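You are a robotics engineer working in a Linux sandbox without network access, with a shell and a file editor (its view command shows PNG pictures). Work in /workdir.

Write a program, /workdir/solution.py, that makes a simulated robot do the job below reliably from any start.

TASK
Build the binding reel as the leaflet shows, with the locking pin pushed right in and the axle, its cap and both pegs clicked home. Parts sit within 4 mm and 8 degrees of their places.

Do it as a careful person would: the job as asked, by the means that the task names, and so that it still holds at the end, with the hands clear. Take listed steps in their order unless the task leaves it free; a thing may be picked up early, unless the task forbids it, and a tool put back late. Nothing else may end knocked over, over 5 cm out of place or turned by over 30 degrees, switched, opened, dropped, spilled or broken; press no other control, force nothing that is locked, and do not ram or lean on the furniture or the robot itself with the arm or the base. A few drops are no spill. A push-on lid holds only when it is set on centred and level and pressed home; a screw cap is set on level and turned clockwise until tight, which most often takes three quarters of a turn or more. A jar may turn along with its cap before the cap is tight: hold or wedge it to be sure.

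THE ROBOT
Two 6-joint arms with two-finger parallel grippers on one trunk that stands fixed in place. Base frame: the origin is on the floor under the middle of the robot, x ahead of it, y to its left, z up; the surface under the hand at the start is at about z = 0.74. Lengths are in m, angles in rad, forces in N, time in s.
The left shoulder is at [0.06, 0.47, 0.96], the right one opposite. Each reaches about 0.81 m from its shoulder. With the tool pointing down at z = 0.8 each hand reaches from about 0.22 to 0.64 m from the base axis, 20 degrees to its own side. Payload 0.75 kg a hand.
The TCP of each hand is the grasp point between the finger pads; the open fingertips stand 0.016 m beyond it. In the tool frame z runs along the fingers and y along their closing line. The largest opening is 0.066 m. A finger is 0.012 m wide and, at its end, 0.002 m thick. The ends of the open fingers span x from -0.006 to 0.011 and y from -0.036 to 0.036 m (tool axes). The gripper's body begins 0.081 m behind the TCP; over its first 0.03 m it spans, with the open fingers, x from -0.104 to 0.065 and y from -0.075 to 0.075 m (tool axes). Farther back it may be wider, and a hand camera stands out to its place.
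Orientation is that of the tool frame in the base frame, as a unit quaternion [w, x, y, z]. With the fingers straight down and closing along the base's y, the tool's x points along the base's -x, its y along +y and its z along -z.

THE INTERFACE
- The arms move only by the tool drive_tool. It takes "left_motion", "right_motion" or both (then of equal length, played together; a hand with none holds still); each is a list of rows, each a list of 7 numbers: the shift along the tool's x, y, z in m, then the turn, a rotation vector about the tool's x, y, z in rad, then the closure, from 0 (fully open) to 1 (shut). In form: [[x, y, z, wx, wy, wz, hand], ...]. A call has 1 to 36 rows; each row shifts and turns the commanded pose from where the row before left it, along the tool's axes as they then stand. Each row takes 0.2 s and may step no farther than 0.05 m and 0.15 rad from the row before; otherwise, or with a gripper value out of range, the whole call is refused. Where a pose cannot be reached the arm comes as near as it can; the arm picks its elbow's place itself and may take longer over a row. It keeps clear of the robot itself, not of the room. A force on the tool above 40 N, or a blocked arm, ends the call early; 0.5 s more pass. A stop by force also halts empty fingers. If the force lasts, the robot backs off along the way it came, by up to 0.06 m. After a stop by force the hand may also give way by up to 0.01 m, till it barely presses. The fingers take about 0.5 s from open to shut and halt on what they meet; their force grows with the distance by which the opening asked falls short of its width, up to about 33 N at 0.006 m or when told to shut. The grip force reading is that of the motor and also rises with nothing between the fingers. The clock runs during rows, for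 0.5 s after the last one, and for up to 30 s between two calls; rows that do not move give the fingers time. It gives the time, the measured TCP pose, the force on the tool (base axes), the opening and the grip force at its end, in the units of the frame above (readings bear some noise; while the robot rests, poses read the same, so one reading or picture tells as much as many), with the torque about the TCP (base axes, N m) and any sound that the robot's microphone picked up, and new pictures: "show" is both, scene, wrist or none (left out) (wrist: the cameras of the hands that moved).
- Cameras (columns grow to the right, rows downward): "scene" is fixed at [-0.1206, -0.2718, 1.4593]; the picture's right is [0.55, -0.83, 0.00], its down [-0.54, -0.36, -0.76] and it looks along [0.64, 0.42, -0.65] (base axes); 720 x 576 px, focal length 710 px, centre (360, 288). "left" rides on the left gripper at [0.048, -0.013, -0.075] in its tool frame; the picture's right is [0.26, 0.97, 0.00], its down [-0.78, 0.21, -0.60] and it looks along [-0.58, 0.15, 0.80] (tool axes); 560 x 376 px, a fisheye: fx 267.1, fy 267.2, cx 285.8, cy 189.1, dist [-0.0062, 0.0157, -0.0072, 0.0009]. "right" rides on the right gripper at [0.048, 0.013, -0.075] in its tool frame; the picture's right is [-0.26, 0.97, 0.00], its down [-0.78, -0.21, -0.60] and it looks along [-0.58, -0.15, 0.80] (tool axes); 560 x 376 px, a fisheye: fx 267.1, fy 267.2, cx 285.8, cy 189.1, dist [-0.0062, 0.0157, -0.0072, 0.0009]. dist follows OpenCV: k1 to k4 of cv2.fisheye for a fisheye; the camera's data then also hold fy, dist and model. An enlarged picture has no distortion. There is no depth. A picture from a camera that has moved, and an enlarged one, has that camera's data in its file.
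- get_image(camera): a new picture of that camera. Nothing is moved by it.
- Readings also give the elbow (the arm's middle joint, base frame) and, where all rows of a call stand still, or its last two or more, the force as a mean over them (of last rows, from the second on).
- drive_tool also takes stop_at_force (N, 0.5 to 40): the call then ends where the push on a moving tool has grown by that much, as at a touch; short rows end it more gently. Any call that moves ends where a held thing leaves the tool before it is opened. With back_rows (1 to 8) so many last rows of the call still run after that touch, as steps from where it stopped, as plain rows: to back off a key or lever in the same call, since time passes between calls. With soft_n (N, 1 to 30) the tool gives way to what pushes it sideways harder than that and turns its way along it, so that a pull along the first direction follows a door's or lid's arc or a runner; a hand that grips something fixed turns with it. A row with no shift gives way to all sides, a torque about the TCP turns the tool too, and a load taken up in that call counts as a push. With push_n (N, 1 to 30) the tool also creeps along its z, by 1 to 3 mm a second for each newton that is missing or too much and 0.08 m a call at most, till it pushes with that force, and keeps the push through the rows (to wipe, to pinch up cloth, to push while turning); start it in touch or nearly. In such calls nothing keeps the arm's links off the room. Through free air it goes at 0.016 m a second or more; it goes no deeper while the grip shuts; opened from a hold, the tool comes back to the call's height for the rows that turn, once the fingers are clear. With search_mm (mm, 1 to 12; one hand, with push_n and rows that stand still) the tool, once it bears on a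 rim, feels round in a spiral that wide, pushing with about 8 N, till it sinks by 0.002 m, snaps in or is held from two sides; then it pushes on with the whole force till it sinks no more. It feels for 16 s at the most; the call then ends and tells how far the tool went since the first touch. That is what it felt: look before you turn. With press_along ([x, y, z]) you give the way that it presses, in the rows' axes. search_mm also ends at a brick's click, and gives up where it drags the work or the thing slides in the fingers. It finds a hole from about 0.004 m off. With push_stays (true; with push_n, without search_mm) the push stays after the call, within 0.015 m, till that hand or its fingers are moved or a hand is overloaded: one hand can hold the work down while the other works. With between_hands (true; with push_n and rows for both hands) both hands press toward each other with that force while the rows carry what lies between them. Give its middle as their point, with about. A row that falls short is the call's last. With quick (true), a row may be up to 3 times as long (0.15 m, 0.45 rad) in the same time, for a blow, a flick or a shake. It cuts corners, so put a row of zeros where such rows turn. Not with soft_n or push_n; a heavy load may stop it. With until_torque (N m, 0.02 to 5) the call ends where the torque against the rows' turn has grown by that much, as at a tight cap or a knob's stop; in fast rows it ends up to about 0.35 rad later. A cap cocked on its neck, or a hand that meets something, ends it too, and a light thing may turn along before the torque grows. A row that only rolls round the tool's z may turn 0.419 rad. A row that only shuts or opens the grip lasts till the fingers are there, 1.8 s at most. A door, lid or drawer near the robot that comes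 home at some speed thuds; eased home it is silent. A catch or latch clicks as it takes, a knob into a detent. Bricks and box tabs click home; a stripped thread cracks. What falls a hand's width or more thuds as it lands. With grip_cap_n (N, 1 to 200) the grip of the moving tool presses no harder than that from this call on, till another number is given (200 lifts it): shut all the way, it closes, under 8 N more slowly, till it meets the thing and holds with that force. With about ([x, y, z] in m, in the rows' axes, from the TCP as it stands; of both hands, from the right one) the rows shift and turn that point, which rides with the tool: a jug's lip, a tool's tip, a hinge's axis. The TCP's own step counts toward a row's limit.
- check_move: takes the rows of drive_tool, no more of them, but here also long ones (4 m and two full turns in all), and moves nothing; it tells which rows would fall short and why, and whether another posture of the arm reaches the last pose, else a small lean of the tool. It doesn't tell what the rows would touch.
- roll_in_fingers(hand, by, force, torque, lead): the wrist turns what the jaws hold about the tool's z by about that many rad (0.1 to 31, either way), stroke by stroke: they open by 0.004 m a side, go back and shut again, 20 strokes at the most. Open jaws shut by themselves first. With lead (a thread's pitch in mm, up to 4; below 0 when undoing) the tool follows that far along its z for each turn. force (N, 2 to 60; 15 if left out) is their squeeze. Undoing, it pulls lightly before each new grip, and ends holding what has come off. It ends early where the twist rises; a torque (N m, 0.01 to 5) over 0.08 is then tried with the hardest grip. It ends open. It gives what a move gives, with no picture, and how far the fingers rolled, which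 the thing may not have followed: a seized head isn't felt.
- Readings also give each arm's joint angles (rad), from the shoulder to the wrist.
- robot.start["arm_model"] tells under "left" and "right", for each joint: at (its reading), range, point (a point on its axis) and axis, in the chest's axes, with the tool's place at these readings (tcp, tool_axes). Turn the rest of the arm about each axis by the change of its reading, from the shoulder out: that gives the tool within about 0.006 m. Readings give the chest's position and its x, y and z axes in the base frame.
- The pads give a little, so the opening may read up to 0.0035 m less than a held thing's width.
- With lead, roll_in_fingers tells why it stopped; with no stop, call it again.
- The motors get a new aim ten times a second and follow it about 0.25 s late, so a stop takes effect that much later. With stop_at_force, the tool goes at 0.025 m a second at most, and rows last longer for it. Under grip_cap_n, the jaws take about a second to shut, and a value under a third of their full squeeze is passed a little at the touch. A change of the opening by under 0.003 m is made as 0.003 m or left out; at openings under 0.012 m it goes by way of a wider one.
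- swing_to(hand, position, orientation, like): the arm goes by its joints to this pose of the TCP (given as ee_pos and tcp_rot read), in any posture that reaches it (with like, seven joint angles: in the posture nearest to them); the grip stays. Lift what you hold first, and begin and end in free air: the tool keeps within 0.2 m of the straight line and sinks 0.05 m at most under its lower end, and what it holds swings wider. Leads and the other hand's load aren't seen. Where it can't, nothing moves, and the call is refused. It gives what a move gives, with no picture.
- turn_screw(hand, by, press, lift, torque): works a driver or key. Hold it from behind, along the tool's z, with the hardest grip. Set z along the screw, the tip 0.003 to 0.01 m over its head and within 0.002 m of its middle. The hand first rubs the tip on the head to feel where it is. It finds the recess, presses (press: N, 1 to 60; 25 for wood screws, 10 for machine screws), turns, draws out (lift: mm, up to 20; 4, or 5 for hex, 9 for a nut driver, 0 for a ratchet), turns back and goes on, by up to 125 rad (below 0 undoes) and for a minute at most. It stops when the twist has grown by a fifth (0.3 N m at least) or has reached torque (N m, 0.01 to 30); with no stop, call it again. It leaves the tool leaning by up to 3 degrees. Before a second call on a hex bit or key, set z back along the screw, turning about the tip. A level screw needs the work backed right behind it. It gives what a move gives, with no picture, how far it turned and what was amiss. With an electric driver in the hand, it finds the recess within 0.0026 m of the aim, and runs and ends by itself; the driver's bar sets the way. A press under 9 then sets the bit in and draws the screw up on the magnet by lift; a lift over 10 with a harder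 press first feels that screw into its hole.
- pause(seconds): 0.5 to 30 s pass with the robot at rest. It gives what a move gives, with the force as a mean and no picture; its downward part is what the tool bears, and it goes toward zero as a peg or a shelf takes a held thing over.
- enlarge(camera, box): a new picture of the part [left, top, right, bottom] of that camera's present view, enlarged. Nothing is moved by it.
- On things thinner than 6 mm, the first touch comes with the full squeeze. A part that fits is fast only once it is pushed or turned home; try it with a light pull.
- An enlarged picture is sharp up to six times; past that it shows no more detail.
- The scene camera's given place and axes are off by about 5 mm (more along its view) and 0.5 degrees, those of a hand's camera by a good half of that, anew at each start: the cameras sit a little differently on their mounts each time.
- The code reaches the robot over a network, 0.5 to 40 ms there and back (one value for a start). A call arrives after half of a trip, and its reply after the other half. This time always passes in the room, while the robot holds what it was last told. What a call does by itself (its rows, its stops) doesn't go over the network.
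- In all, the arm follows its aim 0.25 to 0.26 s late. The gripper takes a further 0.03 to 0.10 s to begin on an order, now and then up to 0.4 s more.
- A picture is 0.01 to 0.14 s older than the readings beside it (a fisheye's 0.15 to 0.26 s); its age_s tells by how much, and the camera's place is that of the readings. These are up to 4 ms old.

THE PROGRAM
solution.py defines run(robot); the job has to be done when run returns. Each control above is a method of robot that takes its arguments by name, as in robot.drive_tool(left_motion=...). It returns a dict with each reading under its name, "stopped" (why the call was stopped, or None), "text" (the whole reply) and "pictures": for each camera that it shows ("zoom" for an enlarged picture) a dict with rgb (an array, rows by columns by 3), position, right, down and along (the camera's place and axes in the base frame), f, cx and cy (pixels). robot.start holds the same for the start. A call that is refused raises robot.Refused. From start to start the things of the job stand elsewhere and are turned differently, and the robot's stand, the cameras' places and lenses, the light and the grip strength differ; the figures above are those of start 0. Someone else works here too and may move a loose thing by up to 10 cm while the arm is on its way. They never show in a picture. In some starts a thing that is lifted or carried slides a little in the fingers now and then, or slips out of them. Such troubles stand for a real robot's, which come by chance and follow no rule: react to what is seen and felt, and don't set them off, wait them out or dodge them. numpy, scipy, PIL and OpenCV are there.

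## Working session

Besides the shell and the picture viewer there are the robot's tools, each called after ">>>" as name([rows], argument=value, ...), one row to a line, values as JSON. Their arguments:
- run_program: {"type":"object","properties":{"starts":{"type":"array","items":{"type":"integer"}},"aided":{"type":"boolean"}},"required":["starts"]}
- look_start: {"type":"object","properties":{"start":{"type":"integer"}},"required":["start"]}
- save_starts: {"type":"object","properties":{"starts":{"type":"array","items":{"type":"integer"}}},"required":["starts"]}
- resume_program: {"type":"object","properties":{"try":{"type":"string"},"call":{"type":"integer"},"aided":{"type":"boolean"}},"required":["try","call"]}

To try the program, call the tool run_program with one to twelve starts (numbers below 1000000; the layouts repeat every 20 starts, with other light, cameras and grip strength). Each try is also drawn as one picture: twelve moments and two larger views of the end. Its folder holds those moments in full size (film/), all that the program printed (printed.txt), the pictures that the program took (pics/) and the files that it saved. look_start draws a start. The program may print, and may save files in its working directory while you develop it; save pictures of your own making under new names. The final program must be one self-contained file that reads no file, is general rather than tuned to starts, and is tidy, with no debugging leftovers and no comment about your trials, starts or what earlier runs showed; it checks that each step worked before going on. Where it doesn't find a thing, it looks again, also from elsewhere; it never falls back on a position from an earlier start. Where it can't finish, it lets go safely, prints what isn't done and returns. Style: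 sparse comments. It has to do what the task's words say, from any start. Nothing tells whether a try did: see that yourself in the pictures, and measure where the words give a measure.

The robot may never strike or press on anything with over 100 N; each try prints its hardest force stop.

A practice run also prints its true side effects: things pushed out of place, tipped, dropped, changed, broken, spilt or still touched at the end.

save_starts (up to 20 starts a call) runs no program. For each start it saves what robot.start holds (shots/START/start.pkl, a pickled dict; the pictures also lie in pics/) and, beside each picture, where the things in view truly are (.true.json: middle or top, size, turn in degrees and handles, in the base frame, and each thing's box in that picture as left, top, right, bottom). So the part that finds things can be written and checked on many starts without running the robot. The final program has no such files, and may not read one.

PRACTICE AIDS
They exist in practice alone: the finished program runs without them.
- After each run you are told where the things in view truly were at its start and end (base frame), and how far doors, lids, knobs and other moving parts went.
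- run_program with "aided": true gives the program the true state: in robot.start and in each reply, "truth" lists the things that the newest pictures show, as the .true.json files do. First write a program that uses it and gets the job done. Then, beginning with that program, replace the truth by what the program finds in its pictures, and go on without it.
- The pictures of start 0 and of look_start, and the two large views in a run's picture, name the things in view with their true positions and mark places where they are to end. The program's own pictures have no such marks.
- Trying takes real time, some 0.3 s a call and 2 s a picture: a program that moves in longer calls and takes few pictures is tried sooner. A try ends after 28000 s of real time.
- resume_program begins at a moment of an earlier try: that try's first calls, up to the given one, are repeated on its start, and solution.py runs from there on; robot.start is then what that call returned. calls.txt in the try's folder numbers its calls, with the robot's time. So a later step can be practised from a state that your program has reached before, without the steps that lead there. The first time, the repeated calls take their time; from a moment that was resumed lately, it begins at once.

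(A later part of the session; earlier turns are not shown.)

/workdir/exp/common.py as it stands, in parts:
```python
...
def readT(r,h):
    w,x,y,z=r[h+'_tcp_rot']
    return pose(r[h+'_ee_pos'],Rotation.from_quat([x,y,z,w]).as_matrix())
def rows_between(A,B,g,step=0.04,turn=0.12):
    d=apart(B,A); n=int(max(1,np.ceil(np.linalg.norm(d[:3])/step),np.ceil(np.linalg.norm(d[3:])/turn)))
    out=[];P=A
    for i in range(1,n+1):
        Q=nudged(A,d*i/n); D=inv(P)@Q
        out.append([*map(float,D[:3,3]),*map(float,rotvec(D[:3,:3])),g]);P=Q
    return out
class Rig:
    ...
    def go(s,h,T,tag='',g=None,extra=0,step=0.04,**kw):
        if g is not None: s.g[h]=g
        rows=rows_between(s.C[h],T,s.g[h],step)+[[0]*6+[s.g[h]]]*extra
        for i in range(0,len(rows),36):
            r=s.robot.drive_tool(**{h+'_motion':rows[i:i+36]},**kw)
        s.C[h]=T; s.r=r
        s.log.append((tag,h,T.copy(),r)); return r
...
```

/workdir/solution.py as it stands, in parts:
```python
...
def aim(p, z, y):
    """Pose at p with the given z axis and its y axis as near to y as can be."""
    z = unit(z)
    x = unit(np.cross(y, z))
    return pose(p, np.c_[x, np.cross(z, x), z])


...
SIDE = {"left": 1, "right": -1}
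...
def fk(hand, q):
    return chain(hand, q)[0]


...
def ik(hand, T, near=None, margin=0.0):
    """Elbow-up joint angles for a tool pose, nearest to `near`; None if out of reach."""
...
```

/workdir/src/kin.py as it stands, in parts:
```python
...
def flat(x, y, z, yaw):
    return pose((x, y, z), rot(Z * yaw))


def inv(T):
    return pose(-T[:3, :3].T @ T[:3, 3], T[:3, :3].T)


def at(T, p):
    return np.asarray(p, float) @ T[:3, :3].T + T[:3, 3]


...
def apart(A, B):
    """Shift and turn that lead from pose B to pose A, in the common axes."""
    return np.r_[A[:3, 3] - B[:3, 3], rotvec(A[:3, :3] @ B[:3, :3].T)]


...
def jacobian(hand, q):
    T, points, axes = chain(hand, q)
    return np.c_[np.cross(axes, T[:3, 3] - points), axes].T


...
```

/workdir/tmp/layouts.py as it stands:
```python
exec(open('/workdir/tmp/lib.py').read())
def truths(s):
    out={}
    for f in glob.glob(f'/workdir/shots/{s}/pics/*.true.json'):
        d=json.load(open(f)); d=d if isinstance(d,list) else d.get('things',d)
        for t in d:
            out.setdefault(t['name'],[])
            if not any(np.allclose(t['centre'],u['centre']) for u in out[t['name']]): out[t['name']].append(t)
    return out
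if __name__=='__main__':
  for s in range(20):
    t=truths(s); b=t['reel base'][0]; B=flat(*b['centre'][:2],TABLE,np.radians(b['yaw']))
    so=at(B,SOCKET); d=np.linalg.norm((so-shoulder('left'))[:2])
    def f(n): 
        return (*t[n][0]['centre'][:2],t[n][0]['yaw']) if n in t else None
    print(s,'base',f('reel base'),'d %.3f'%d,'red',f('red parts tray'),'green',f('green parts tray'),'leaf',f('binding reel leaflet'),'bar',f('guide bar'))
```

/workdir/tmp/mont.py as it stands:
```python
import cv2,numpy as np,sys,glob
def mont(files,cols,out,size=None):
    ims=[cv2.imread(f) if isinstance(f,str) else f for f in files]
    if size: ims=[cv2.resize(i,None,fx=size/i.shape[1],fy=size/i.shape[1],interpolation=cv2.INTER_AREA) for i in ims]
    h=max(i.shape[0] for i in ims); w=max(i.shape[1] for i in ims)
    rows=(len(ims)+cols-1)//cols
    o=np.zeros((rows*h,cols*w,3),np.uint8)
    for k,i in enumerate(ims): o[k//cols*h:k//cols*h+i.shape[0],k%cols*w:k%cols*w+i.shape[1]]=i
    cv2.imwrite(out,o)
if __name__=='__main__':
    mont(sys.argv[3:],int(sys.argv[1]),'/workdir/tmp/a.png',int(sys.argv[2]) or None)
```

>>> run_program(starts=[0], aided=true)

```text
start 0: the program crashed; ended at 362 s after 214 calls; force stops 0; side effects: none; picture: runs/010_start0/film.png
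truly, at the start (base frame, m): reel base middle [0.465, 0.23, 0.766], turned -24.0 degrees; reel post middle [0.579, 0.61, 0.808], turned -96.0 degrees; locking pin middle [0.432, 0.616, 0.757], turned -90.0 degrees; spacer middle [0.421, -0.079, 0.761], turned -161.0 degrees; plain disc middle [0.565, -0.047, 0.803], turned -164.0 degrees; binding roll middle [0.567, -0.114, 0.786], turned -161.0 degrees; crank disc middle [0.569, -0.195, 0.803], turned 92.0 degrees; guide bar middle [0.524, 0.49, 0.754], turned -90.0 degrees; reel axle middle [0.449, 0.513, 0.765], turned -91.0 degrees; axle cap middle [0.423, -0.161, 0.762], turned 95.0 degrees; guide peg middle [0.594, 0.52, 0.776], turned -90.0 degrees; guide peg middle [0.594, 0.46, 0.776], turned -90.0 degrees; green parts tray middle [0.492, -0.13, 0.755], turned -89.0 degrees
truly, at the end (base frame, m): reel base middle [0.465, 0.23, 0.766], turned -24.0 degrees; reel post middle [0.579, 0.61, 0.808], turned -96.0 degrees; locking pin middle [0.432, 0.616, 0.757], turned -90.0 degrees; spacer middle [0.421, -0.079, 0.761], turned -161.0 degrees; plain disc middle [0.565, -0.047, 0.803], turned -164.0 degrees; binding roll middle [0.567, -0.114, 0.786], turned -161.0 degrees; crank disc middle [0.569, -0.195, 0.803], turned 92.0 degrees; guide bar middle [0.524, 0.49, 0.754], turned -90.0 degrees; reel axle middle [0.449, 0.513, 0.765], turned -91.0 degrees; axle cap middle [0.423, -0.161, 0.762], turned 95.0 degrees; guide peg middle [0.594, 0.52, 0.776], turned -90.0 degrees; guide peg middle [0.594, 0.46, 0.776], turned -90.0 degrees; green parts tray middle [0.492, -0.13, 0.755], turned -89.0 degrees; red parts tray middle [0.494, 0.541, 0.754], turned -90.0 degrees
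teg [ 2.  -2.7  4.8] [-0.8 -0.  -4.9] [-0.9  0.2 -5.3] [-0.9  0.3 -5.2] [-0.6  1.6 -3.7] [-0.3  1.2 -2.9] [ 0.2 -0.1  0.3] [ 0.3 -0.3  0.8] [ 0.2 -1.   1. ]
right fast [-1.1 -0.1 -0.6] [ 0.2 -0.9 -0.1] [-0.1 -0.8 -0.4] [-0.2  2.3  0.9] [-0.8  0.5 -1.2]
right mid [-2.8 -0.4 -4. ] [ 0.5 -1.2 -0.6] [ 2.5 -0.1  4.1] [-2.5 -0.3 -2. ] [0.7 1.5 2.9]
right slow [-1.  -1.6 -1.8] [-0.8  2.6  2.3] [ 0.5  0.3 -0.1] [ 0.3 -2.3 -3.4] [-0.7 -0.1  0. ]
right jfast [2.8 2.  7.8] [-1.3 -1.3 -1.9] [1.8 0.4 1. ] [-2.2  1.5 -1.6] [-0.6 -0.9 -0.9]
right jmid [-1.2  2.   2.9] [-0.1  1.2  2. ] [ 1.  -1.2  0.8] [ 0.7 -1.2 -0.6] [-0.9  2.6 -0.5]
right jslow [-0.7  1.4  3.7] [0.1 1.2 1.5] [ 1.4 -0.3  1.1] [ 0.9 -0.2 -0.3] [-1.3  0.4  0.9]
right dither [-0.5 -1.7 -4.1] [ 0.9  0.1 -1.6] [-1.6  0.8 -1.4] [ 2.4 -1.2 -1. ] [-0.1  0.6  0.5]
right integ [ 0.8 -3.6 -0.8] [-0.7  0.9  0.8] [-0.7  1.3  0.1] [-0.3  1.3  0.1] [1.6 0.4 0. ] [ 1.2  0.1 -1. ] [ 0.6 -1.2 -3.2] [-0.2 -2.3 -4.5] [-0.  -0.8 -2.1]
right fast [-2.2 -2.4 -5.4] [ 30.8 -67.7  12.9] [ 30.1 -68.8  13.4] [ 28.7 -69.   12.5] [ 27.5 -69.9  13.3]
right mid [  21.4 -248.6  -28.9] [  17.6 -247.6  -31.4] [  17.4 -247.7  -31.6] [  26.5 -250.8  -20.4] [  26.1 -252.3  -19.2]
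right slow [  25.9 -252.4  -18.9] [  22.3 -251.6  -18.3] [  22.2 -251.6  -18.2] [  24.1 -253.2   -8.1] [  23.8 -254.3   -7.7]
right jfast [  23.5 -254.9   -6.9] [  19.5 -254.4   -5.3] [  19.4 -254.4   -5.2] [  18.1 -256.9    3.6] [  18.6 -257.6    3.8]
right jmid [  18.4 -258.     4.6] [  10.3 -256.3    5.2] [   9.7 -256.5    4.9] [   7.8 -257.9    8.1] [   7.6 -258.7    8.8]
right jslow [   6.8 -258.8   10.1] [  -1.6 -257.7   11.5] [  -2.1 -257.9   12. ] [  -3.3 -259.5   14.4] [  -3.9 -260.7   15.3]
Traceback (most recent call last):
  File "solution.py", line 561, in run
    q=go(h,[fk(h,c+off*(-1)**k*(1-k/10)) for k in range(11)]+[fk(h,c)]); out.append(err(q)); c+=qd-q
  File "solution.py", line 540, in go
    g.r=robot.drive_tool(**{h+'_motion':rows}); g.C[h]=P
        ~~~~~~~~~~~~~~~~^^^^^^^^^^^^^^^^^^^^^^
Refused: the rows must be a list of 1 to 36 entries
```

```bash
cd /workdir && head -27 runs/010_start0/printed.txt; sed -n '168,173p' runs/010_start0/calls.txt | cut -c1-300
```

```text
left fast [ 0.8 -2.6  3.5] [-0.4  0.4 -1.5] [-0.7  1.  -3.4] [ 0.6  0.7 -0.4] [ 0.6  1.8 -2.8]
left mid [ 2.7 -1.1  5.9] [-1.6  2.5 -7. ] [-0.3 -0.  -1. ] [-0.9 -1.9 -1.6] [1.  1.3 2.1]
left slow [ 2.4 -0.8  5.9] [-0.1  1.1 -1.4] [-0.8 -0.2 -1.2] [-0.5 -0.6 -1.1] [-0.6  0.2 -2.1]
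left jfast [1.5 1.7 0.1] [-0.6  0.4  3. ] [ 0.4 -1.8 -0.3] [ 0.2  0.5 -0.2] [0.1 0.4 3. ]
left jmid [ 0.2 -2.   3. ] [ 2.1 -0.6  0.5] [-1.7  0.8 -1.1] [-0.8  0.5 -0.7] [-0.5  1.   0.4]
left jslow [ 0.4 -1.6  3.3] [ 1.  -0.6  0.1] [-0.5  0.5 -0.8] [-1.1 -0.1 -2. ] [ 0.5 -0.7 -0.4]
left dither [-0.4 -1.5 -4.8] [ 0.7  0.6 -6.5] [-0.9  1.3  0.7] [ 0.7 -1.9  5.9] [-0.3  0.4  2.6]
left integ [ 3.6 -3.7  3.7] [ -1.8   0.8 -11.3] [-1.9  1.1 -4.5] [-1.5  1.1 -1.7] [0.2 0.1 0.5] [ 0.3 -0.   0.9] [ 0.5 -0.3  1. ] [1.6 0.2 1. ] [-1.4  0.3 -1.4]
left fast [ 0.6 -1.3 -7.2] [-0.1  0.2 -0.7] [-0.3  0.2  1.8] [ 0.3 -0.2  1. ] [0.6 0.9 1.2]
left mid [ 1.6 -0.8  2.7] [ 1.2 -1.1  0.9] [ 0.3 -0.4 -0.5] [-1.   1.4 -4.7] [-0.6 -0.2 -1.2]
left slow [ 1.5 -2.2  1.8] [-0.5 -0.5 -1.9] [ 0.   1.  -3.4] [ 1.1 -0.1  0.5] [-1.3  0.5 -6.2]
left jfast [-1.4 -4.9  1.8] [ 0.3  1.2 -0.1] [ 0.9 -0.2  0.5] [-1.3  0.1 -1.6] [ 1.  -1.5  2.3]
left jmid [ 0.7 -4.3  3.4] [ 2.3  1.6 -0.5] [-1.1 -0.9  0.4] [-0.7  0.2 -2. ] [-0.7  1.5 -2.3]
left jslow [-0.1 -4.9  3.6] [ 0.7  0.3 -0.9] [ 0.5  1.2 -2.6] [-0.3 -1.2  4.1] [ 0.5  0.6 -0.9]
left dither [-0.4 -2.1 -6. ] [-0.5  0.5 -4. ] [ 0.9  0.6 -0.9] [ 1.1 -0.1  0.7] [-0.6 -0.4  0.1]
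left integ [ 1.9 -2.   2.6] [ 0.4 -0.7 -1.4] [-0.2  0.  -2.5] [-0.9  0.5 -4.3] [-0.9  0.5 -4.2] [-1.1  0.4 -3.9] [-0.8  0.3 -1.9] [-0.4  0.1 -0.2] [0.  0.1 0.9]
left fast [ 2.2 -4.3  4.8] [-1.3  1.2 -8.5] [-1.2  1.3 -5.4] [0.5 0.5 2. ] [ 2.4 -2.  12.7]
left mid [ 2.5 -2.1  4.5] [-0.9  0.4 -3.1] [ 0.7 -2.   0.4] [-0.   0.7 -4.5] [-0.3  1.  -3.3]
left slow [ 2.9 -2.3  3. ] [-1.9  0.9 -7.5] [-0.5 -1.3  0.1] [ 0.8 -1.4  2.1] [ 0.4  1.3 -1.9]
left jfast [-0.1 -4.9  3.1] [-0.1  1.6 -3.8] [ 1.7 -1.1  2.7] [ 0.7  1.  -0.9] [-0.5  0.6 -0.7]
left jmid [ 2.5 -3.7  0.7] [-0.3  0.2 -1. ] [-1.   0.3  0.8] [-0.  -1.4  1.8] [ 1.2  1.7 -2.1]
left jslow [ 0.7 -3.6  1.9] [ 0.5  0.6 -0.1] [-0.1 -2.6 -1.7] [-0.   0.4  0.2] [0.1 0.4 0.2]
left dither [ 1.4 -4.2 -2.3] [ -0.7   1.9 -10.2] [-0.4 -1.1  0.8] [ 0.4 -0.   1.4] [ 1.1  2.4 -1.3]
left integ [ 2.  -2.7  4.8] [-0.8 -0.  -4.9] [-0.9  0.2 -5.3] [-0.9  0.3 -5.2] [-0.6  1.6 -3.7] [-0.3  1.2 -2.9] [ 0.2 -0.1  0.3] [ 0.3 -0.3  0.8] [ 0.2 -1.   1. ]
right fast [-1.1 -0.1 -0.6] [ 0.2 -0.9 -0.1] [-0.1 -0.8 -0.4] [-0.2  2.3  0.9] [-0.8  0.5 -1.2]
right mid [-2.8 -0.4 -4. ] [ 0.5 -1.2 -0.6] [ 2.5 -0.1  4.1] [-2.5 -0.3 -2. ] [0.7 1.5 2.9]
right slow [-1.  -1.6 -1.8] [-0.8  2.6  2.3] [ 0.5  0.3 -0.1] [ 0.3 -2.3 -3.4] [-0.7 -0.1  0. ]
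168 311.3 s drive_tool
169 314.2 s drive_tool
170 317.2 s drive_tool
171 320.1 s drive_tool
172 323.0 s drive_tool
173 325.9 s drive_tool
```

```bash
cd /workdir
cat > exp/e8.py <<'EOF'
def run(robot):
    g=Rig(robot); rng=np.random.default_rng(1); log=[]
    T0={'left':aim((.46,.22,.90),(0,0,-1),(0,1,0)),'right':aim((.36,.0,.92),(0,.85,-.5),(-1,0,0))}
    for h in SIDE: g.go(h,T0[h])
    q0={h:ik(h,T0[h]) for h in SIDE}
    seq=np.r_[np.arange(0,36,1.5),np.arange(36,-20,-1.5),np.arange(-20,30,3),np.arange(30,-30,-3),[-30]*4]/1000
    for u in seq:
        kw={}; c={}
        for h in SIDE:
            c[h]=q0[h]+u*np.array([1,1,1,1.5,1.5,1.5]); T=fk(h,c[h]); kw[h+'_motion']=rows_between(g.C[h],T,0.); g.C[h]=T
        r=robot.drive_tool(**kw); log.append((c,r))
    pickle.dump(log,open('log.pkl','wb'))
EOF
cat src/{kin,shapes,colours,vision,parts}.py exp/common.py exp/e8.py > solution.py
```

```text
(no output)
```

>>> run_program(starts=[0], aided=true)

```text
start 0: the program ran to its end; ended at 82 s after 105 calls; force stops 0; side effects: none; picture: runs/011_start0/film.png
truly, at the start (base frame, m): reel base middle [0.465, 0.23, 0.766], turned -24.0 degrees; reel post middle [0.579, 0.61, 0.808], turned -96.0 degrees; locking pin middle [0.432, 0.616, 0.757], turned -90.0 degrees; spacer middle [0.421, -0.079, 0.761], turned -161.0 degrees; plain disc middle [0.565, -0.047, 0.803], turned -164.0 degrees; binding roll middle [0.567, -0.114, 0.786], turned -161.0 degrees; crank disc middle [0.569, -0.195, 0.803], turned 92.0 degrees; guide bar middle [0.524, 0.49, 0.754], turned -90.0 degrees; reel axle middle [0.449, 0.513, 0.765], turned -91.0 degrees; axle cap middle [0.423, -0.161, 0.762], turned 95.0 degrees; guide peg middle [0.594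, 0.52, 0.776], turned -90.0 degrees; guide peg middle [0.594, 0.46, 0.776], turned -90.0 degrees; green parts tray middle [0.492, -0.13, 0.755], turned -89.0 degrees
truly, at the end (base frame, m): reel base middle [0.465, 0.23, 0.766], turned -24.0 degrees; reel post middle [0.579, 0.61, 0.808], turned -96.0 degrees; locking pin middle [0.432, 0.616, 0.757], turned -90.0 degrees; spacer middle [0.421, -0.079, 0.761], turned -161.0 degrees; plain disc middle [0.565, -0.047, 0.803], turned -164.0 degrees; binding roll middle [0.567, -0.114, 0.786], turned -161.0 degrees; crank disc middle [0.569, -0.195, 0.803], turned 92.0 degrees; guide bar middle [0.524, 0.49, 0.754], turned -90.0 degrees; reel axle middle [0.449, 0.513, 0.765], turned -91.0 degrees; axle cap middle [0.423, -0.161, 0.762], turned 95.0 degrees; guide peg middle [0.594, 0.52, 0.776], turned -90.0 degrees; guide peg middle [0.594, 0.46, 0.776], turned -90.0 degrees; green parts tray middle [0.492, -0.13, 0.755], turned -89.0 degrees; binding reel leaflet middle [0.795, 0.184, 0.873], turned -97.0 degrees; red parts tray middle [0.494, 0.541, 0.754], turned -90.0 degrees
```

```bash
cd /workdir && cat > tmp/plot.py <<'EOF'
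import numpy as np,cv2
def plots(panels,path,cols=3,w=460,h=260):
    ims=[]
    for title,series in panels:
        im=np.full((h,w,3),255,np.uint8); allp=np.vstack([np.c_[x,y] for x,y in series]); lo,hi=allp.min(0),allp.max(0)+1e-9
        for k,(x,y) in enumerate(series):
            p=np.c_[40+(np.asarray(x)-lo[0])/(hi[0]-lo[0])*(w-50),h-20-(np.asarray(y)-lo[1])/(hi[1]-lo[1])*(h-40)].astype(np.int32)
            col=[(200,0,0),(0,0,220),(0,140,0),(0,140,220),(160,0,160),(0,0,0)][k%6]
            cv2.polylines(im,[p],False,col,1,cv2.LINE_AA)
            for q in p: cv2.circle(im,tuple(map(int,q)),1,col,-1)
        f=lambda s,p:cv2.putText(im,s,p,0,.4,(0,0,0),1,cv2.LINE_AA)
        f(title,(60,12)); f('%.1f'%hi[1],(0,24)); f('%.1f'%lo[1],(0,h-20)); f('%.1f'%lo[0],(36,h-5)); f('%.1f'%hi[0],(w-45,h-5)); ims.append(im)
    while len(ims)%cols: ims.append(np.full((h,w,3),255,np.uint8))
    cv2.imwrite(path,np.vstack([np.hstack(ims[i:i+cols]) for i in range(0,len(ims),cols)]))
EOF
cat > tmp/g3.py <<'EOF'
exec(open('/workdir/tmp/lib.py').read()); exec(open('/workdir/exp/common.py').read())
from plot import plots
log=pickle.load(open(sorted(glob.glob('runs/011*/log.pkl'))[0],'rb'))
def joints(r,h):
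    q=np.delete(r[h+'_joint angles'],2); T=readT(r,h); J=jacobian(h,q); W=np.r_[[1/.00006]*3,[1/.0007]*3]
    return q+np.linalg.lstsq(np.vstack([J*W[:,None],np.eye(6)/.0003]),np.r_[apart(T,fk(h,q))*W,np.zeros(6)],rcond=None)[0]
P=[]
for h in SIDE:
    c=np.array([l[0][h] for l in log]); q=np.array([joints(l[1],h) for l in log]); n=np.arange(len(c))
    for j in range(6): P.append((f'{h} q{j+1}',[(n,(c[:,j]-c[0,j])*1e3),(n,(q[:,j]-c[0,j])*1e3)]))
plots(P,'tmp/a.png')
EOF
python tmp/g3.py
```

```text
(no output)
```

View /workdir/tmp/a.png

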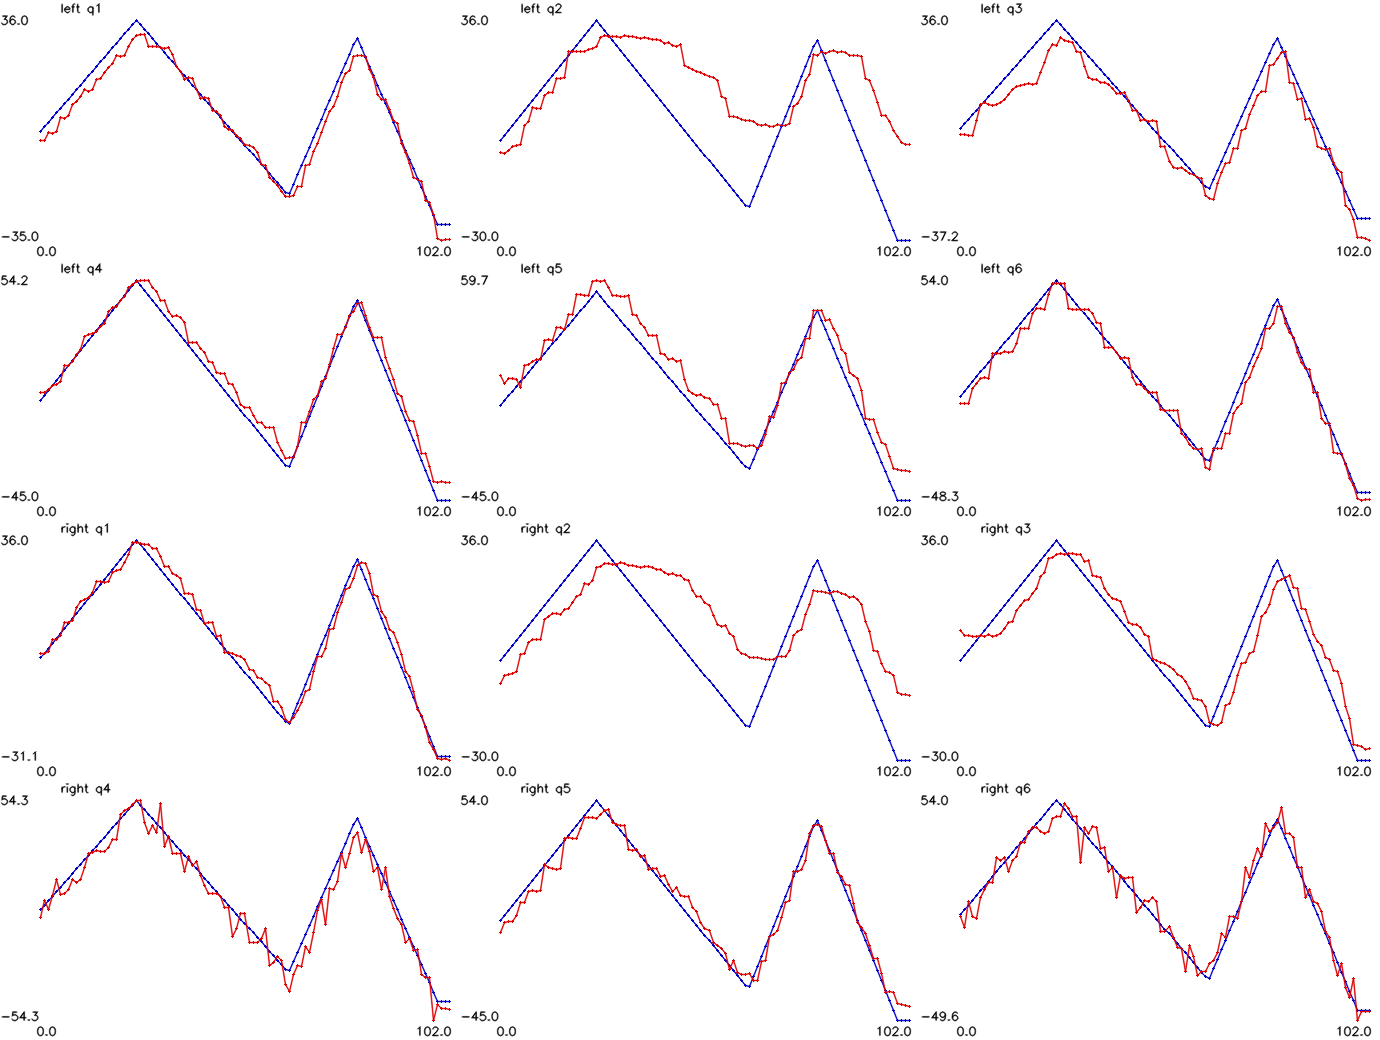

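```bash
cd /workdir && ls -la --time-style=full-iso runs/011_start0/ runs/010_start0 runs/009_start0 runs/009_start29| grep -v '^total' | cut -c24-100 | head -40; cat >> tmp/g3.py <<'EOF'
P=[]
for h in SIDE:
    c=np.array([l[0][h] for l in log]); q=np.array([joints(l[1],h) for l in log]); n=np.arange(len(c))
    tau=np.array([jacobian(h,qq).T@np.r_[l[1][h+'_contact_force'],l[1][h+'_moment']] for l,qq in zip(log,q)])
    for j in range(6):
        k=np.polyfit((q-c)[:,j],tau[:,j],1); print(h,j,k)
        if j in(0,1,2): P.append((f'{h} q{j+1} lag, tau',[(n,(q-c)[:,j]*1e3),(n,tau[:,j]/100*1e3)]))
plots(P,'tmp/a.png')
EOF
python tmp/g3.py
```

```text
nt     4096 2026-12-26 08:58:38.732310537 +0000 .
nt     4096 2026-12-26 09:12:17.024310537 +0000 ..
nt     2569 1970-01-01 00:00:00.000000000 +0000 calls.txt
nt     4096 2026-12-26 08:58:38.644310537 +0000 film
nt  1325543 1970-01-01 00:00:00.000000000 +0000 film.png
nt 77519892 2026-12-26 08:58:23.444310537 +0000 log.pkl
nt    12288 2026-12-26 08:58:23.229034957 +0000 pics
nt      153 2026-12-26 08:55:35.136310537 +0000 printed.txt
nt    23546 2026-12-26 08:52:03.818296203 +0000 solution.py


nt     4096 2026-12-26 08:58:30.400310537 +0000 .
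nt     4096 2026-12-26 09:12:17.024310537 +0000 ..
nt     2571 1970-01-01 00:00:00.000000000 +0000 calls.txt
nt     4096 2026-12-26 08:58:30.316310537 +0000 film
nt  1289129 1970-01-01 00:00:00.000000000 +0000 film.png
nt 77521136 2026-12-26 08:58:14.208310537 +0000 log.pkl
nt    12288 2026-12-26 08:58:11.748641854 +0000 pics
nt      159 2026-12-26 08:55:31.060310537 +0000 printed.txt
nt    23546 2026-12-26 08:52:08.521522619 +0000 solution.py


nt    4096 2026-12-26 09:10:38.640310537 +0000 .
nt    4096 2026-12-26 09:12:17.024310537 +0000 ..
nt    4728 1970-01-01 00:00:00.000000000 +0000 calls.txt
nt    4096 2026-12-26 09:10:38.548310537 +0000 film
nt 1192017 1970-01-01 00:00:00.000000000 +0000 film.png
nt    4096 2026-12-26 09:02:57.153455958 +0000 pics
nt    4818 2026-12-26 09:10:21.928310537 +0000 printed.txt
nt   24889 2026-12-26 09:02:56.408753038 +0000 solution.py


nt    4096 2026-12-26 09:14:26.744310537 +0000 .
nt    4096 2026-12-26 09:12:17.024310537 +0000 ..
nt    2194 1970-01-01 00:00:00.000000000 +0000 calls.txt
nt    4096 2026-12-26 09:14:26.668310537 +0000 film
nt 1332377 1970-01-01 00:00:00.000000000 +0000 film.png
nt  443526 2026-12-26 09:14:15.924310537 +0000 log.pkl
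nt    4096 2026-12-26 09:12:17.797850391 +0000 pics
left 0 [7.11 0.01]
left 1 [34.07 -0.09]
left 2 [25.87  0.2 ]
left 3 [13.68 -0.04]
left 4 [20.4  -0.17]
left 5 [1.9  0.01]
right 0 [ 0.04 -0.02]
right 1 [70.49 -0.13]
right 2 [80.01  0.1 ]
right 3 [-0.04 -0.04]
right 4 [-15.1   -0.05]
right 5 [ 2.84 -0.  ]
```

View /workdir/tmp/a.png

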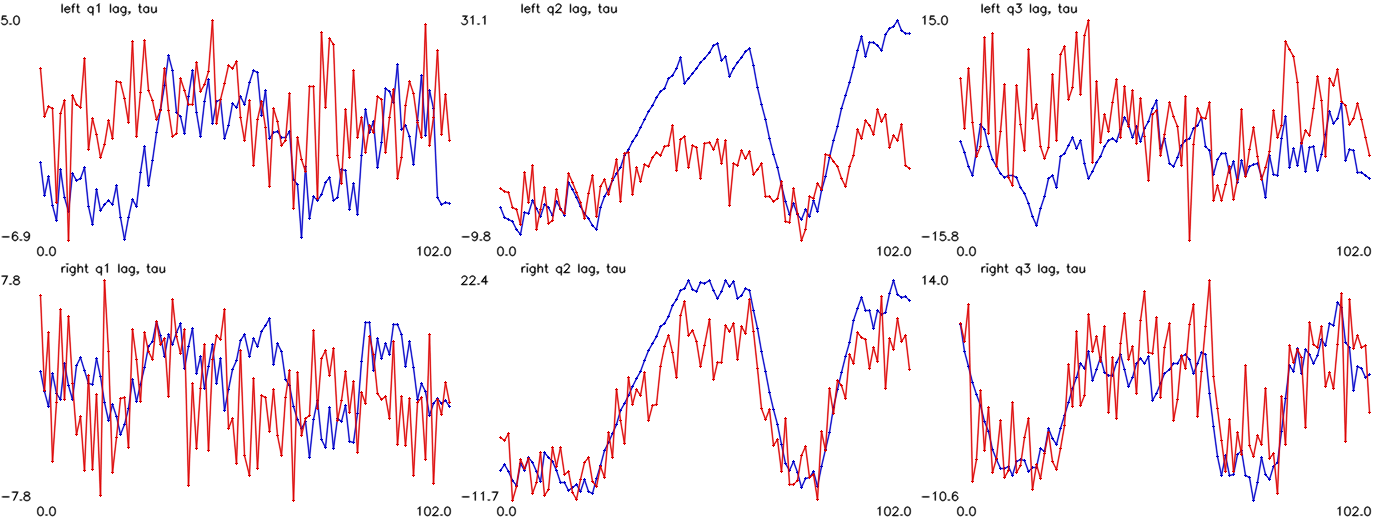

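```bash
cd /workdir && cat > tmp/g4.py <<'EOF'
exec(open('/workdir/tmp/g3.py').read().split('P=[]')[0])
np.set_printoptions(precision=1)
c={h:np.array([l[0][h] for l in log]) for h in SIDE}; q={h:np.array([joints(l[1],h) for l in log]) for h in SIDE}
for i in list(range(4,24))+list(range(44,58))+list(range(95,103)):
    print(i,' '.join('%5.1f'%v for v in (q['left'][i]-q['left'][i-1])*1e3),' | ',' '.join('%5.1f'%v for v in (q['right'][i]-q['right'][i-1])*1e3), log[i][1]['t'])
EOF
python tmp/g4.py
```

```text
4   0.7   0.2   4.9   0.6  -0.2   2.4  |    0.1   0.7   0.2   8.1   2.9  -0.8 8.9
5   4.2   0.5   5.2   1.5  -3.9   2.5  |    1.1   4.9   0.3  -7.3   5.8   9.8 9.7
6  -0.0   5.5   0.8   6.9  10.2   0.3  |    4.1   0.3  -0.3   0.1  -0.0   3.9 10.4
7   0.7   1.3  -0.9   0.1   0.6  -0.2  |   -0.1   3.5   0.4   2.2   5.2   3.2 11.1
8   3.6   4.1  -0.3   1.8   1.7  11.3  |    0.5   0.7  -0.5   5.1   0.3   0.1 11.8
9   1.1  -0.1   0.6   3.3   0.6   0.0  |    3.9   0.2   0.3  -1.4  -0.6  11.7 12.5
10   1.6   0.0   0.4   2.1   0.3   0.1  |    2.1   0.0   0.5   1.1   0.5  -1.7 13.3
11   2.1   3.8   1.0   5.9   9.0   1.2  |    0.6   5.9   1.5   6.0  11.6   1.7 14.2
12  -0.6   1.0   1.7   1.1   0.3  -0.5  |    0.6   0.7   1.8   7.2  -1.4  -6.8 15.0
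13   0.6  -0.1   1.6   0.2  -0.4   0.1  |    1.5   0.9   0.4   0.2  -0.4   5.2 15.7
14   3.4   4.1   1.2   0.8   6.1   3.9  |    3.3   0.1   3.1   1.0  -0.2   2.0 16.4
15   0.3   0.1   0.1   2.3   0.0   7.1  |    0.2  -0.3   1.7  -0.3   0.4   6.6 17.1
16   1.8   0.4   0.6   1.4  -0.7  -0.1  |   -0.3   1.5   1.4   0.0  13.6  -0.0 17.9
17   1.7   7.6   0.1   5.6   7.2  -0.0  |    0.2   0.2   0.3   2.0   0.2   5.0 18.6
18   1.3   0.2  -0.3   1.7  -0.1   7.0  |    2.7   2.0   2.0   3.5  -0.2   1.8 19.3
19   2.5  -0.0   0.3   0.4   9.3   2.4  |    0.7   1.9   1.6   0.4  -0.0   0.2 20.0
20  -0.2  -0.1   3.8   2.9   0.1  -0.2  |    0.2   0.4   3.6  12.0   4.4  -2.0 20.7
21   0.3   0.1   3.2   1.8  -0.3  -0.0  |    2.2   3.3   1.2   2.1   4.9  -0.9 21.4
22   2.7   0.6   4.0   3.9  -0.0   6.7  |    2.6  -0.3   4.0   1.1   0.0   1.1 22.2
23   2.5   0.2   1.9   1.2   6.6   5.2  |    3.6   1.2   0.4   1.9   0.0   6.1 22.9
44  -0.3  -0.1   0.1  -4.7  -1.2  -3.0  |   -4.3  -0.5   0.0  -0.2   1.5 -16.1 38.4
45  -1.4   0.5  -3.6  -0.4   0.2  -0.2  |    0.3  -0.1  -0.9  -1.3  -3.5   1.9 39.1
46  -3.6  -6.3   0.3   0.2  -9.0  -2.0  |   -5.2  -1.3  -2.1  -5.7  -0.1   3.3 39.8
47  -0.8  -0.6  -0.5  -4.8  -5.2  -1.9  |   -0.1  -0.3  -0.7   0.1  -0.4  -0.1 40.5
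48  -0.3  -0.6   0.2  -0.3  -1.5  -0.0  |   -0.0  -2.9  -6.4 -14.3  -4.9   1.9 41.3
49  -1.7  -0.6  -0.3  -3.8  -0.9   0.2  |   -0.9  -1.7  -0.7   4.1  -1.9  -2.1 42.0
50  -0.9  -0.4  -8.2  -5.3   0.6  -8.2  |   -0.1  -0.2  -0.4   7.1  -4.9 -13.9 42.8
51  -1.9  -0.6  -0.1  -1.4  -1.6  -0.2  |   -1.1  -1.6  -0.3  -0.1  -2.4  -0.1 43.5
52  -0.4  -0.5  -5.0   0.0  -0.2  -0.1  |   -3.0  -1.0  -1.0 -14.2  -1.2   2.0 44.2
53  -0.9  -0.1  -2.0  -3.5  -2.9   0.1  |   -0.3  -3.0  -0.9   0.2  -5.3  -4.9 45.0
54  -1.6  -1.1  -0.3  -3.4   0.2  -0.1  |   -2.1  -2.7  -1.4  -0.1  -1.2  -4.9 45.7
55  -3.8  -4.7   0.2   0.1  -7.1 -10.8  |   -0.4  -0.4  -0.7   1.9  -1.5  -0.3 46.4
56  -0.2  -0.6  -0.9  -2.0   0.1  -1.9  |   -1.1   0.2  -1.3   5.1  -2.3 -10.7 47.1
57  -4.1  -5.3  -1.2  -0.2 -11.9  -2.8  |   -1.0  -2.4  -2.1 -18.5  -6.8  12.1 48.0
95  -0.6  -3.9  -1.0  -8.4  -5.1   0.0  |   -1.9  -3.6  -3.6 -12.3  -6.9   5.8 76.6
96  -6.2  -0.0 -10.9  -0.1  -0.8  -5.2  |   -3.6  -2.7  -6.8  -1.5  -8.5 -11.3 77.3
97  -0.6  -1.8  -1.5  -5.6  -5.8  -6.6  |   -4.7  -0.1  -3.5   0.3   0.2  -4.9 78.0
98  -4.0  -2.6  -3.1  -7.1  -5.4  -3.1  |   -2.2  -0.9  -7.8 -21.1  -0.1   9.2 78.7
99  -7.8  -1.8  -6.1  -0.2  -0.8  -6.0  |   -2.7  -5.2  -0.3   7.4  -5.2 -19.7 79.4
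100  -0.4  -1.9  -0.0   0.2  -0.4  -0.9  |   -0.3  -0.5  -0.3  -2.0  -0.6   3.9 80.2
101   0.1  -0.5  -0.3  -0.1  -0.1   0.0  |    0.2   0.1  -1.0  -0.0  -0.4   0.1 80.9
102  -0.0  -0.1  -0.4  -0.0  -0.2  -0.0  |   -0.4  -0.5   0.3  -0.2  -0.1  -0.1 81.6
```

```bash
cd /workdir
cat tmp/mont.py; python - <<'EOF'
import pickle
log=pickle.load(open('/workdir/runs/006_start0/log.pkl','rb'))
for i,l in enumerate(log):
    if l[3].get('pictures'): print(i,l[0],l[1],list(l[3]['pictures']),end=' | ')
EOF
```

```text
import cv2,numpy as np,sys,glob
def mont(files,cols,out,size=None):
    ims=[cv2.imread(f) if isinstance(f,str) else f for f in files]
    if size: ims=[cv2.resize(i,None,fx=size/i.shape[1],fy=size/i.shape[1],interpolation=cv2.INTER_AREA) for i in ims]
    h=max(i.shape[0] for i in ims); w=max(i.shape[1] for i in ims)
    rows=(len(ims)+cols-1)//cols
    o=np.zeros((rows*h,cols*w,3),np.uint8)
    for k,i in enumerate(ims): o[k//cols*h:k//cols*h+i.shape[0],k%cols*w:k%cols*w+i.shape[1]]=i
    cv2.imwrite(out,o)
if __name__=='__main__':
    mont(sys.argv[3:],int(sys.argv[1]),'/workdir/tmp/a.png',int(sys.argv[2]) or None)
4 wide left ['left'] | 5 reel base left ['zoom'] | 6 socket left ['zoom'] | 7 holes left ['zoom'] | 11 wide left ['left'] | 12 reel base left ['zoom'] | 13 socket left ['zoom'] | 14 holes left ['zoom'] | 18 wide left ['left'] | 19 reel base left ['zoom'] | 20 socket left ['zoom'] | 21 holes left ['zoom'] | 25 wide left ['left'] | 26 reel base left ['zoom'] | 27 socket left ['zoom'] | 28 holes left ['zoom'] | 32 wide left ['left'] | 33 reel axle left ['zoom'] | 34 guide bar left ['zoom'] | 38 wide left ['left'] | 39 reel axle left ['zoom'] | 40 locking pin left ['zoom'] | 44 wide left ['left'] | 45 locking pin left ['zoom'] | 46 reel axle left ['zoom']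 | 50 wide left ['left'] | 51 guide peg left ['zoom'] | 52 guide bar left ['zoom'] | 56 wide left ['left'] | 57 reel post left ['zoom'] | 61 wide left ['left'] | 62 reel post left ['zoom'] | 63 guide peg left ['zoom'] | 67 wide left ['left'] | 68 plain disc left ['zoom'] | 69 spacer left ['zoom'] | 70 axle cap left ['zoom'] | 75 wide right ['right'] | 76 axle cap right ['zoom'] | 77 spacer right ['zoom'] | 81 wide right ['right'] | 82 axle cap right ['zoom'] | 83 spacer right ['zoom'] | 84 binding roll right ['zoom'] | 88 wide right ['right'] | 89 crank disc right ['zoom'] | 93 wide right ['right'] | 94 crank disc right ['zoom'] | 95 binding roll right ['zoom'] | 96 plain disc right ['zoom'] | 100 wide right ['right'] | 101 crank disc right ['zoom'] | 102 binding roll right ['zoom'] | 103 plain disc right ['zoom'] | 
```

```bash
cd /workdir && python - <<'EOF'
exec(open('/workdir/tmp/lib.py').read())
log=pickle.load(open('/workdir/runs/006_start0/log.pkl','rb'))
ims=[list(log[i][3]['pictures'].values())[0]['rgb'][...,::-1].copy() for i in (33,39,40,45,51,57,62,68,76,83,84,89,94,95,101,103)]
mont(ims,4,'tmp/a.png',345)
EOF
```

```text
(no output)
```

View /workdir/tmp/a.png

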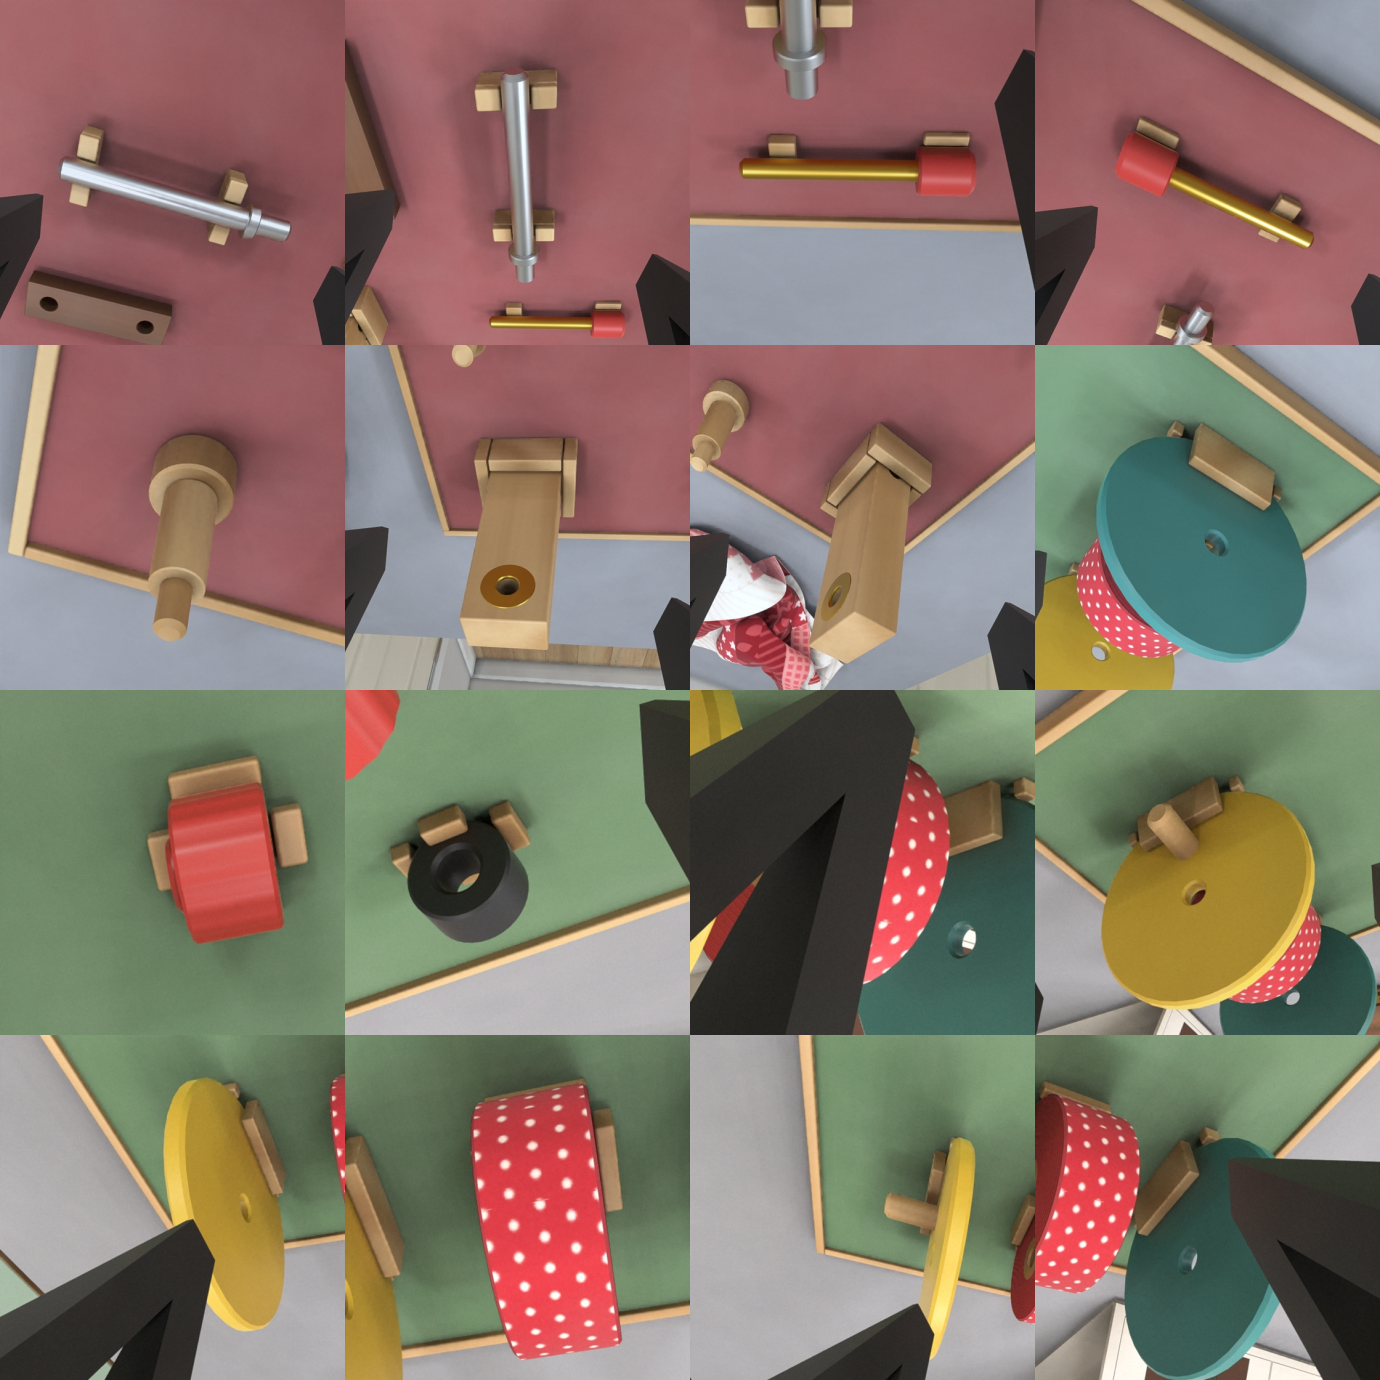

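```bash
cd /workdir && cat > tmp/rel.py <<'EOF'
exec(open('/workdir/tmp/layouts.py').read().split("if __name__")[0])
R={}
for s in range(20):
    t=truths(s)
    for tray,names in (('red parts tray',['reel post','locking pin','reel axle','guide peg','guide bar']),('green parts tray',['spacer','plain disc','binding roll','crank disc','axle cap'])):
        if tray not in t: continue
        y=t[tray][0]; T=flat(*y['centre'][:2],.74,np.radians(y['yaw']+90))
        R.setdefault(tray,[]).append([*y['size'],*y['foot_top_z']])
        for n in names:
            for u in t.get(n,[]):
                p=at(inv(T),u['centre']); R.setdefault(n+(str(p[1]>-.05) if 'peg' in n else ''),[]).append([*(p*1000),u['yaw']-y['yaw']-90,u['tilt'],*np.array(u['size'])*1000])
    R.setdefault('basez',[]).append(t['reel base'][0]['foot_top_z'])
np.set_printoptions(precision=3)
for n,v in R.items(): v=np.array(v); print(n,len(v),v.mean(0).round(3 if 'tray' in n or 'z' in n else 1),v.std(0).round(1))
EOF
python tmp/rel.py; cat tmp/dims.py | head -40; python - <<'EOF'
import json
print([t for t in json.load(open('/workdir/shots/0/pics/000_scene.true.json'))['things'] if 'tray' in t['name']], json.load(open('/workdir/shots/0/pics/000_scene.true.json')).keys())
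EOF
```

```text
green parts tray 20 [0.25 0.3  0.03 0.74 0.77] [0. 0. 0. 0. 0.]
spacer 20 [ -69.9   52.2   21.  -162.8   90.    26.    26.    16. ] [0.3 0.4 0.  0.4 0.  0.  0.  0. ]
plain disc 20 [  74.9   81.1   63.  -165.8   90.   109.   109.     8. ] [0.4 0.6 0.  0.4 0.  0.  0.  0. ]
binding roll 20 [  75.    14.    46.  -162.8   90.    75.    75.    32. ] [0.4 0.5 0.  0.4 0.  0.  0.  0. ]
crank disc 20 [ 74.8 -67.1  63.   90.2  90.  109.  109.   34. ] [0.6 0.6 0.  0.4 0.  0.  0.  0. ]
axle cap 20 [-70.1 -29.9  22.   93.2  90.   28.   28.   20. ] [0.5 0.5 0.  0.4 0.  0.  0.  0. ]
basez 20 [0.74  0.792] [0. 0.]
red parts tray 4 [0.25  0.3   0.028 0.74  0.768] [0. 0. 0. 0. 0.]
reel post 4 [ 85.3  70.   68.  -96.   90.  120.   40.   24. ] [0.3 0.1 0.  0.  0.  0.  0.  0. ]
locking pin 4 [-61.9  75.   17.  -90.   90.   18.   18.   86. ] [0.2 0.1 0.  0.  0.  0.  0.  0. ]
reel axle 4 [-44.9 -28.1  25.  -91.   90.   16.   16.  104. ] [0.6 0.3 0.  0.  0.  0.  0.  0. ]
guide pegTrue 4 [100.2 -20.2  36.  -90.    0.   14.   14.   56. ] [0.4 0.2 0.  0.  0.  0.  0.  0. ]
guide pegFalse 4 [100.1 -80.2  36.  -90.    0.   14.   14.   56. ] [0.5 0.2 0.  0.  0.  0.  0.  0. ]
guide bar 4 [ 26.   -1.5  14.  -34.5   0.   76.   22.   12. ] [ 9.1 18.4  0.  65.9  0.   0.   0.   0. ]
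from scipy.spatial import cKDTree
def fitdims(make,d,views,fixed=(),psig=1.5,others=None,its=((10,3),(8,2),(6,1.3),(4,1),(4,.8),(3,.6),(3,.6))):
    """views: list of [pics, M, cov(prior about initial M)]"""
    d=dict(d); d0=dict(d); keys=[k for k in d if k not in fixed]; K=len(keys); V=len(views); M0=[v[1] for v in views]
    for reach,width in its:
        sh=make(mm(d)); shs=[make(mm({**d,k:d[k]+1e-4})) for k in keys]
        rows=[]
        for vi,(pics,M,cov) in enumerate(views):
            for pic in pics:
                e=visible_edges(pic,sh,M,others[vi] if others else (),3.0)
                if len(e['p'])<4: continue
                eye=inv(M)[:3,3]; step=3.0*max(np.linalg.norm(eye-sh.corners().mean(0)),.05)/pic.f[0]
                P=sh.edges(eye,step)[0]; idx=cKDTree(P).query(e['p'])[1]
                A=np.zeros((len(idx),K+6*V))
                for j,s2 in enumerate(shs):
                    P2=s2.edges(eye,step)[0]
                    if len(P2)==len(P): A[:,j]=((P2-P)[idx]*e['J'][:,:3]).sum(1)/1e-4
                A[:,K+6*vi:K+6*vi+6]=e['J']
                o,s=edge_peaks(pic,e,reach,3)
                rows.append((A,o,s,e['weight']/np.sqrt(np.bincount(e['edge'])[e['edge']])))
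        A,o,s,w0=map(np.concatenate,zip(*rows))
        Pr=np.zeros((K+6*V,)*2); mean=np.zeros(K+6*V)
        Pr[:K,:K]=np.eye(K)/psig**2; mean[:K]=[d0[k]-d[k] for k in keys]
        for vi,v in enumerate(views):
            sl=slice(K+6*vi,K+6*vi+6); Pr[sl,sl]=np.linalg.inv(v[2]); mean[sl]=step_of(v[1],M0[vi])
        x=np.zeros(K+6*V)
        for _ in range(6):
            like=s*np.exp(-.5*((o-(A@x)[:,None])/width)**2); tot=like.sum(1)+.12
            w=like.sum(1)/tot*w0/width**2; pull=(like*o).sum(1)/tot*w0/width**2
            H=(A*w[:,None]).T@A+Pr; x=np.linalg.solve(H,A.T@pull+Pr@mean)
        for j,k in enumerate(keys): d[k]+=x[j]
        for vi,v in enumerate(views): v[1]=stepped(v[1],x[K+6*vi:K+6*vi+6])
    sd=np.sqrt(np.diag(np.linalg.inv(H)))[:K]
    print(' '.join(f'{k}={d[k]:.2f}({e:.2f})' for k,e in zip(keys,sd)), 'inl %.2f'%np.mean(like.max(1)>.15))
    return d
[{'name': 'green parts tray', 'centre': [0.492, -0.13, 0.755], 'size': [0.25, 0.3, 0.03], 'yaw': -89.0, 'tilt': 0, 'foot_top_z': [0.74, 0.77], 'box': [384, 310, 658, 558]}] dict_keys(['time_s', 'things'])
```

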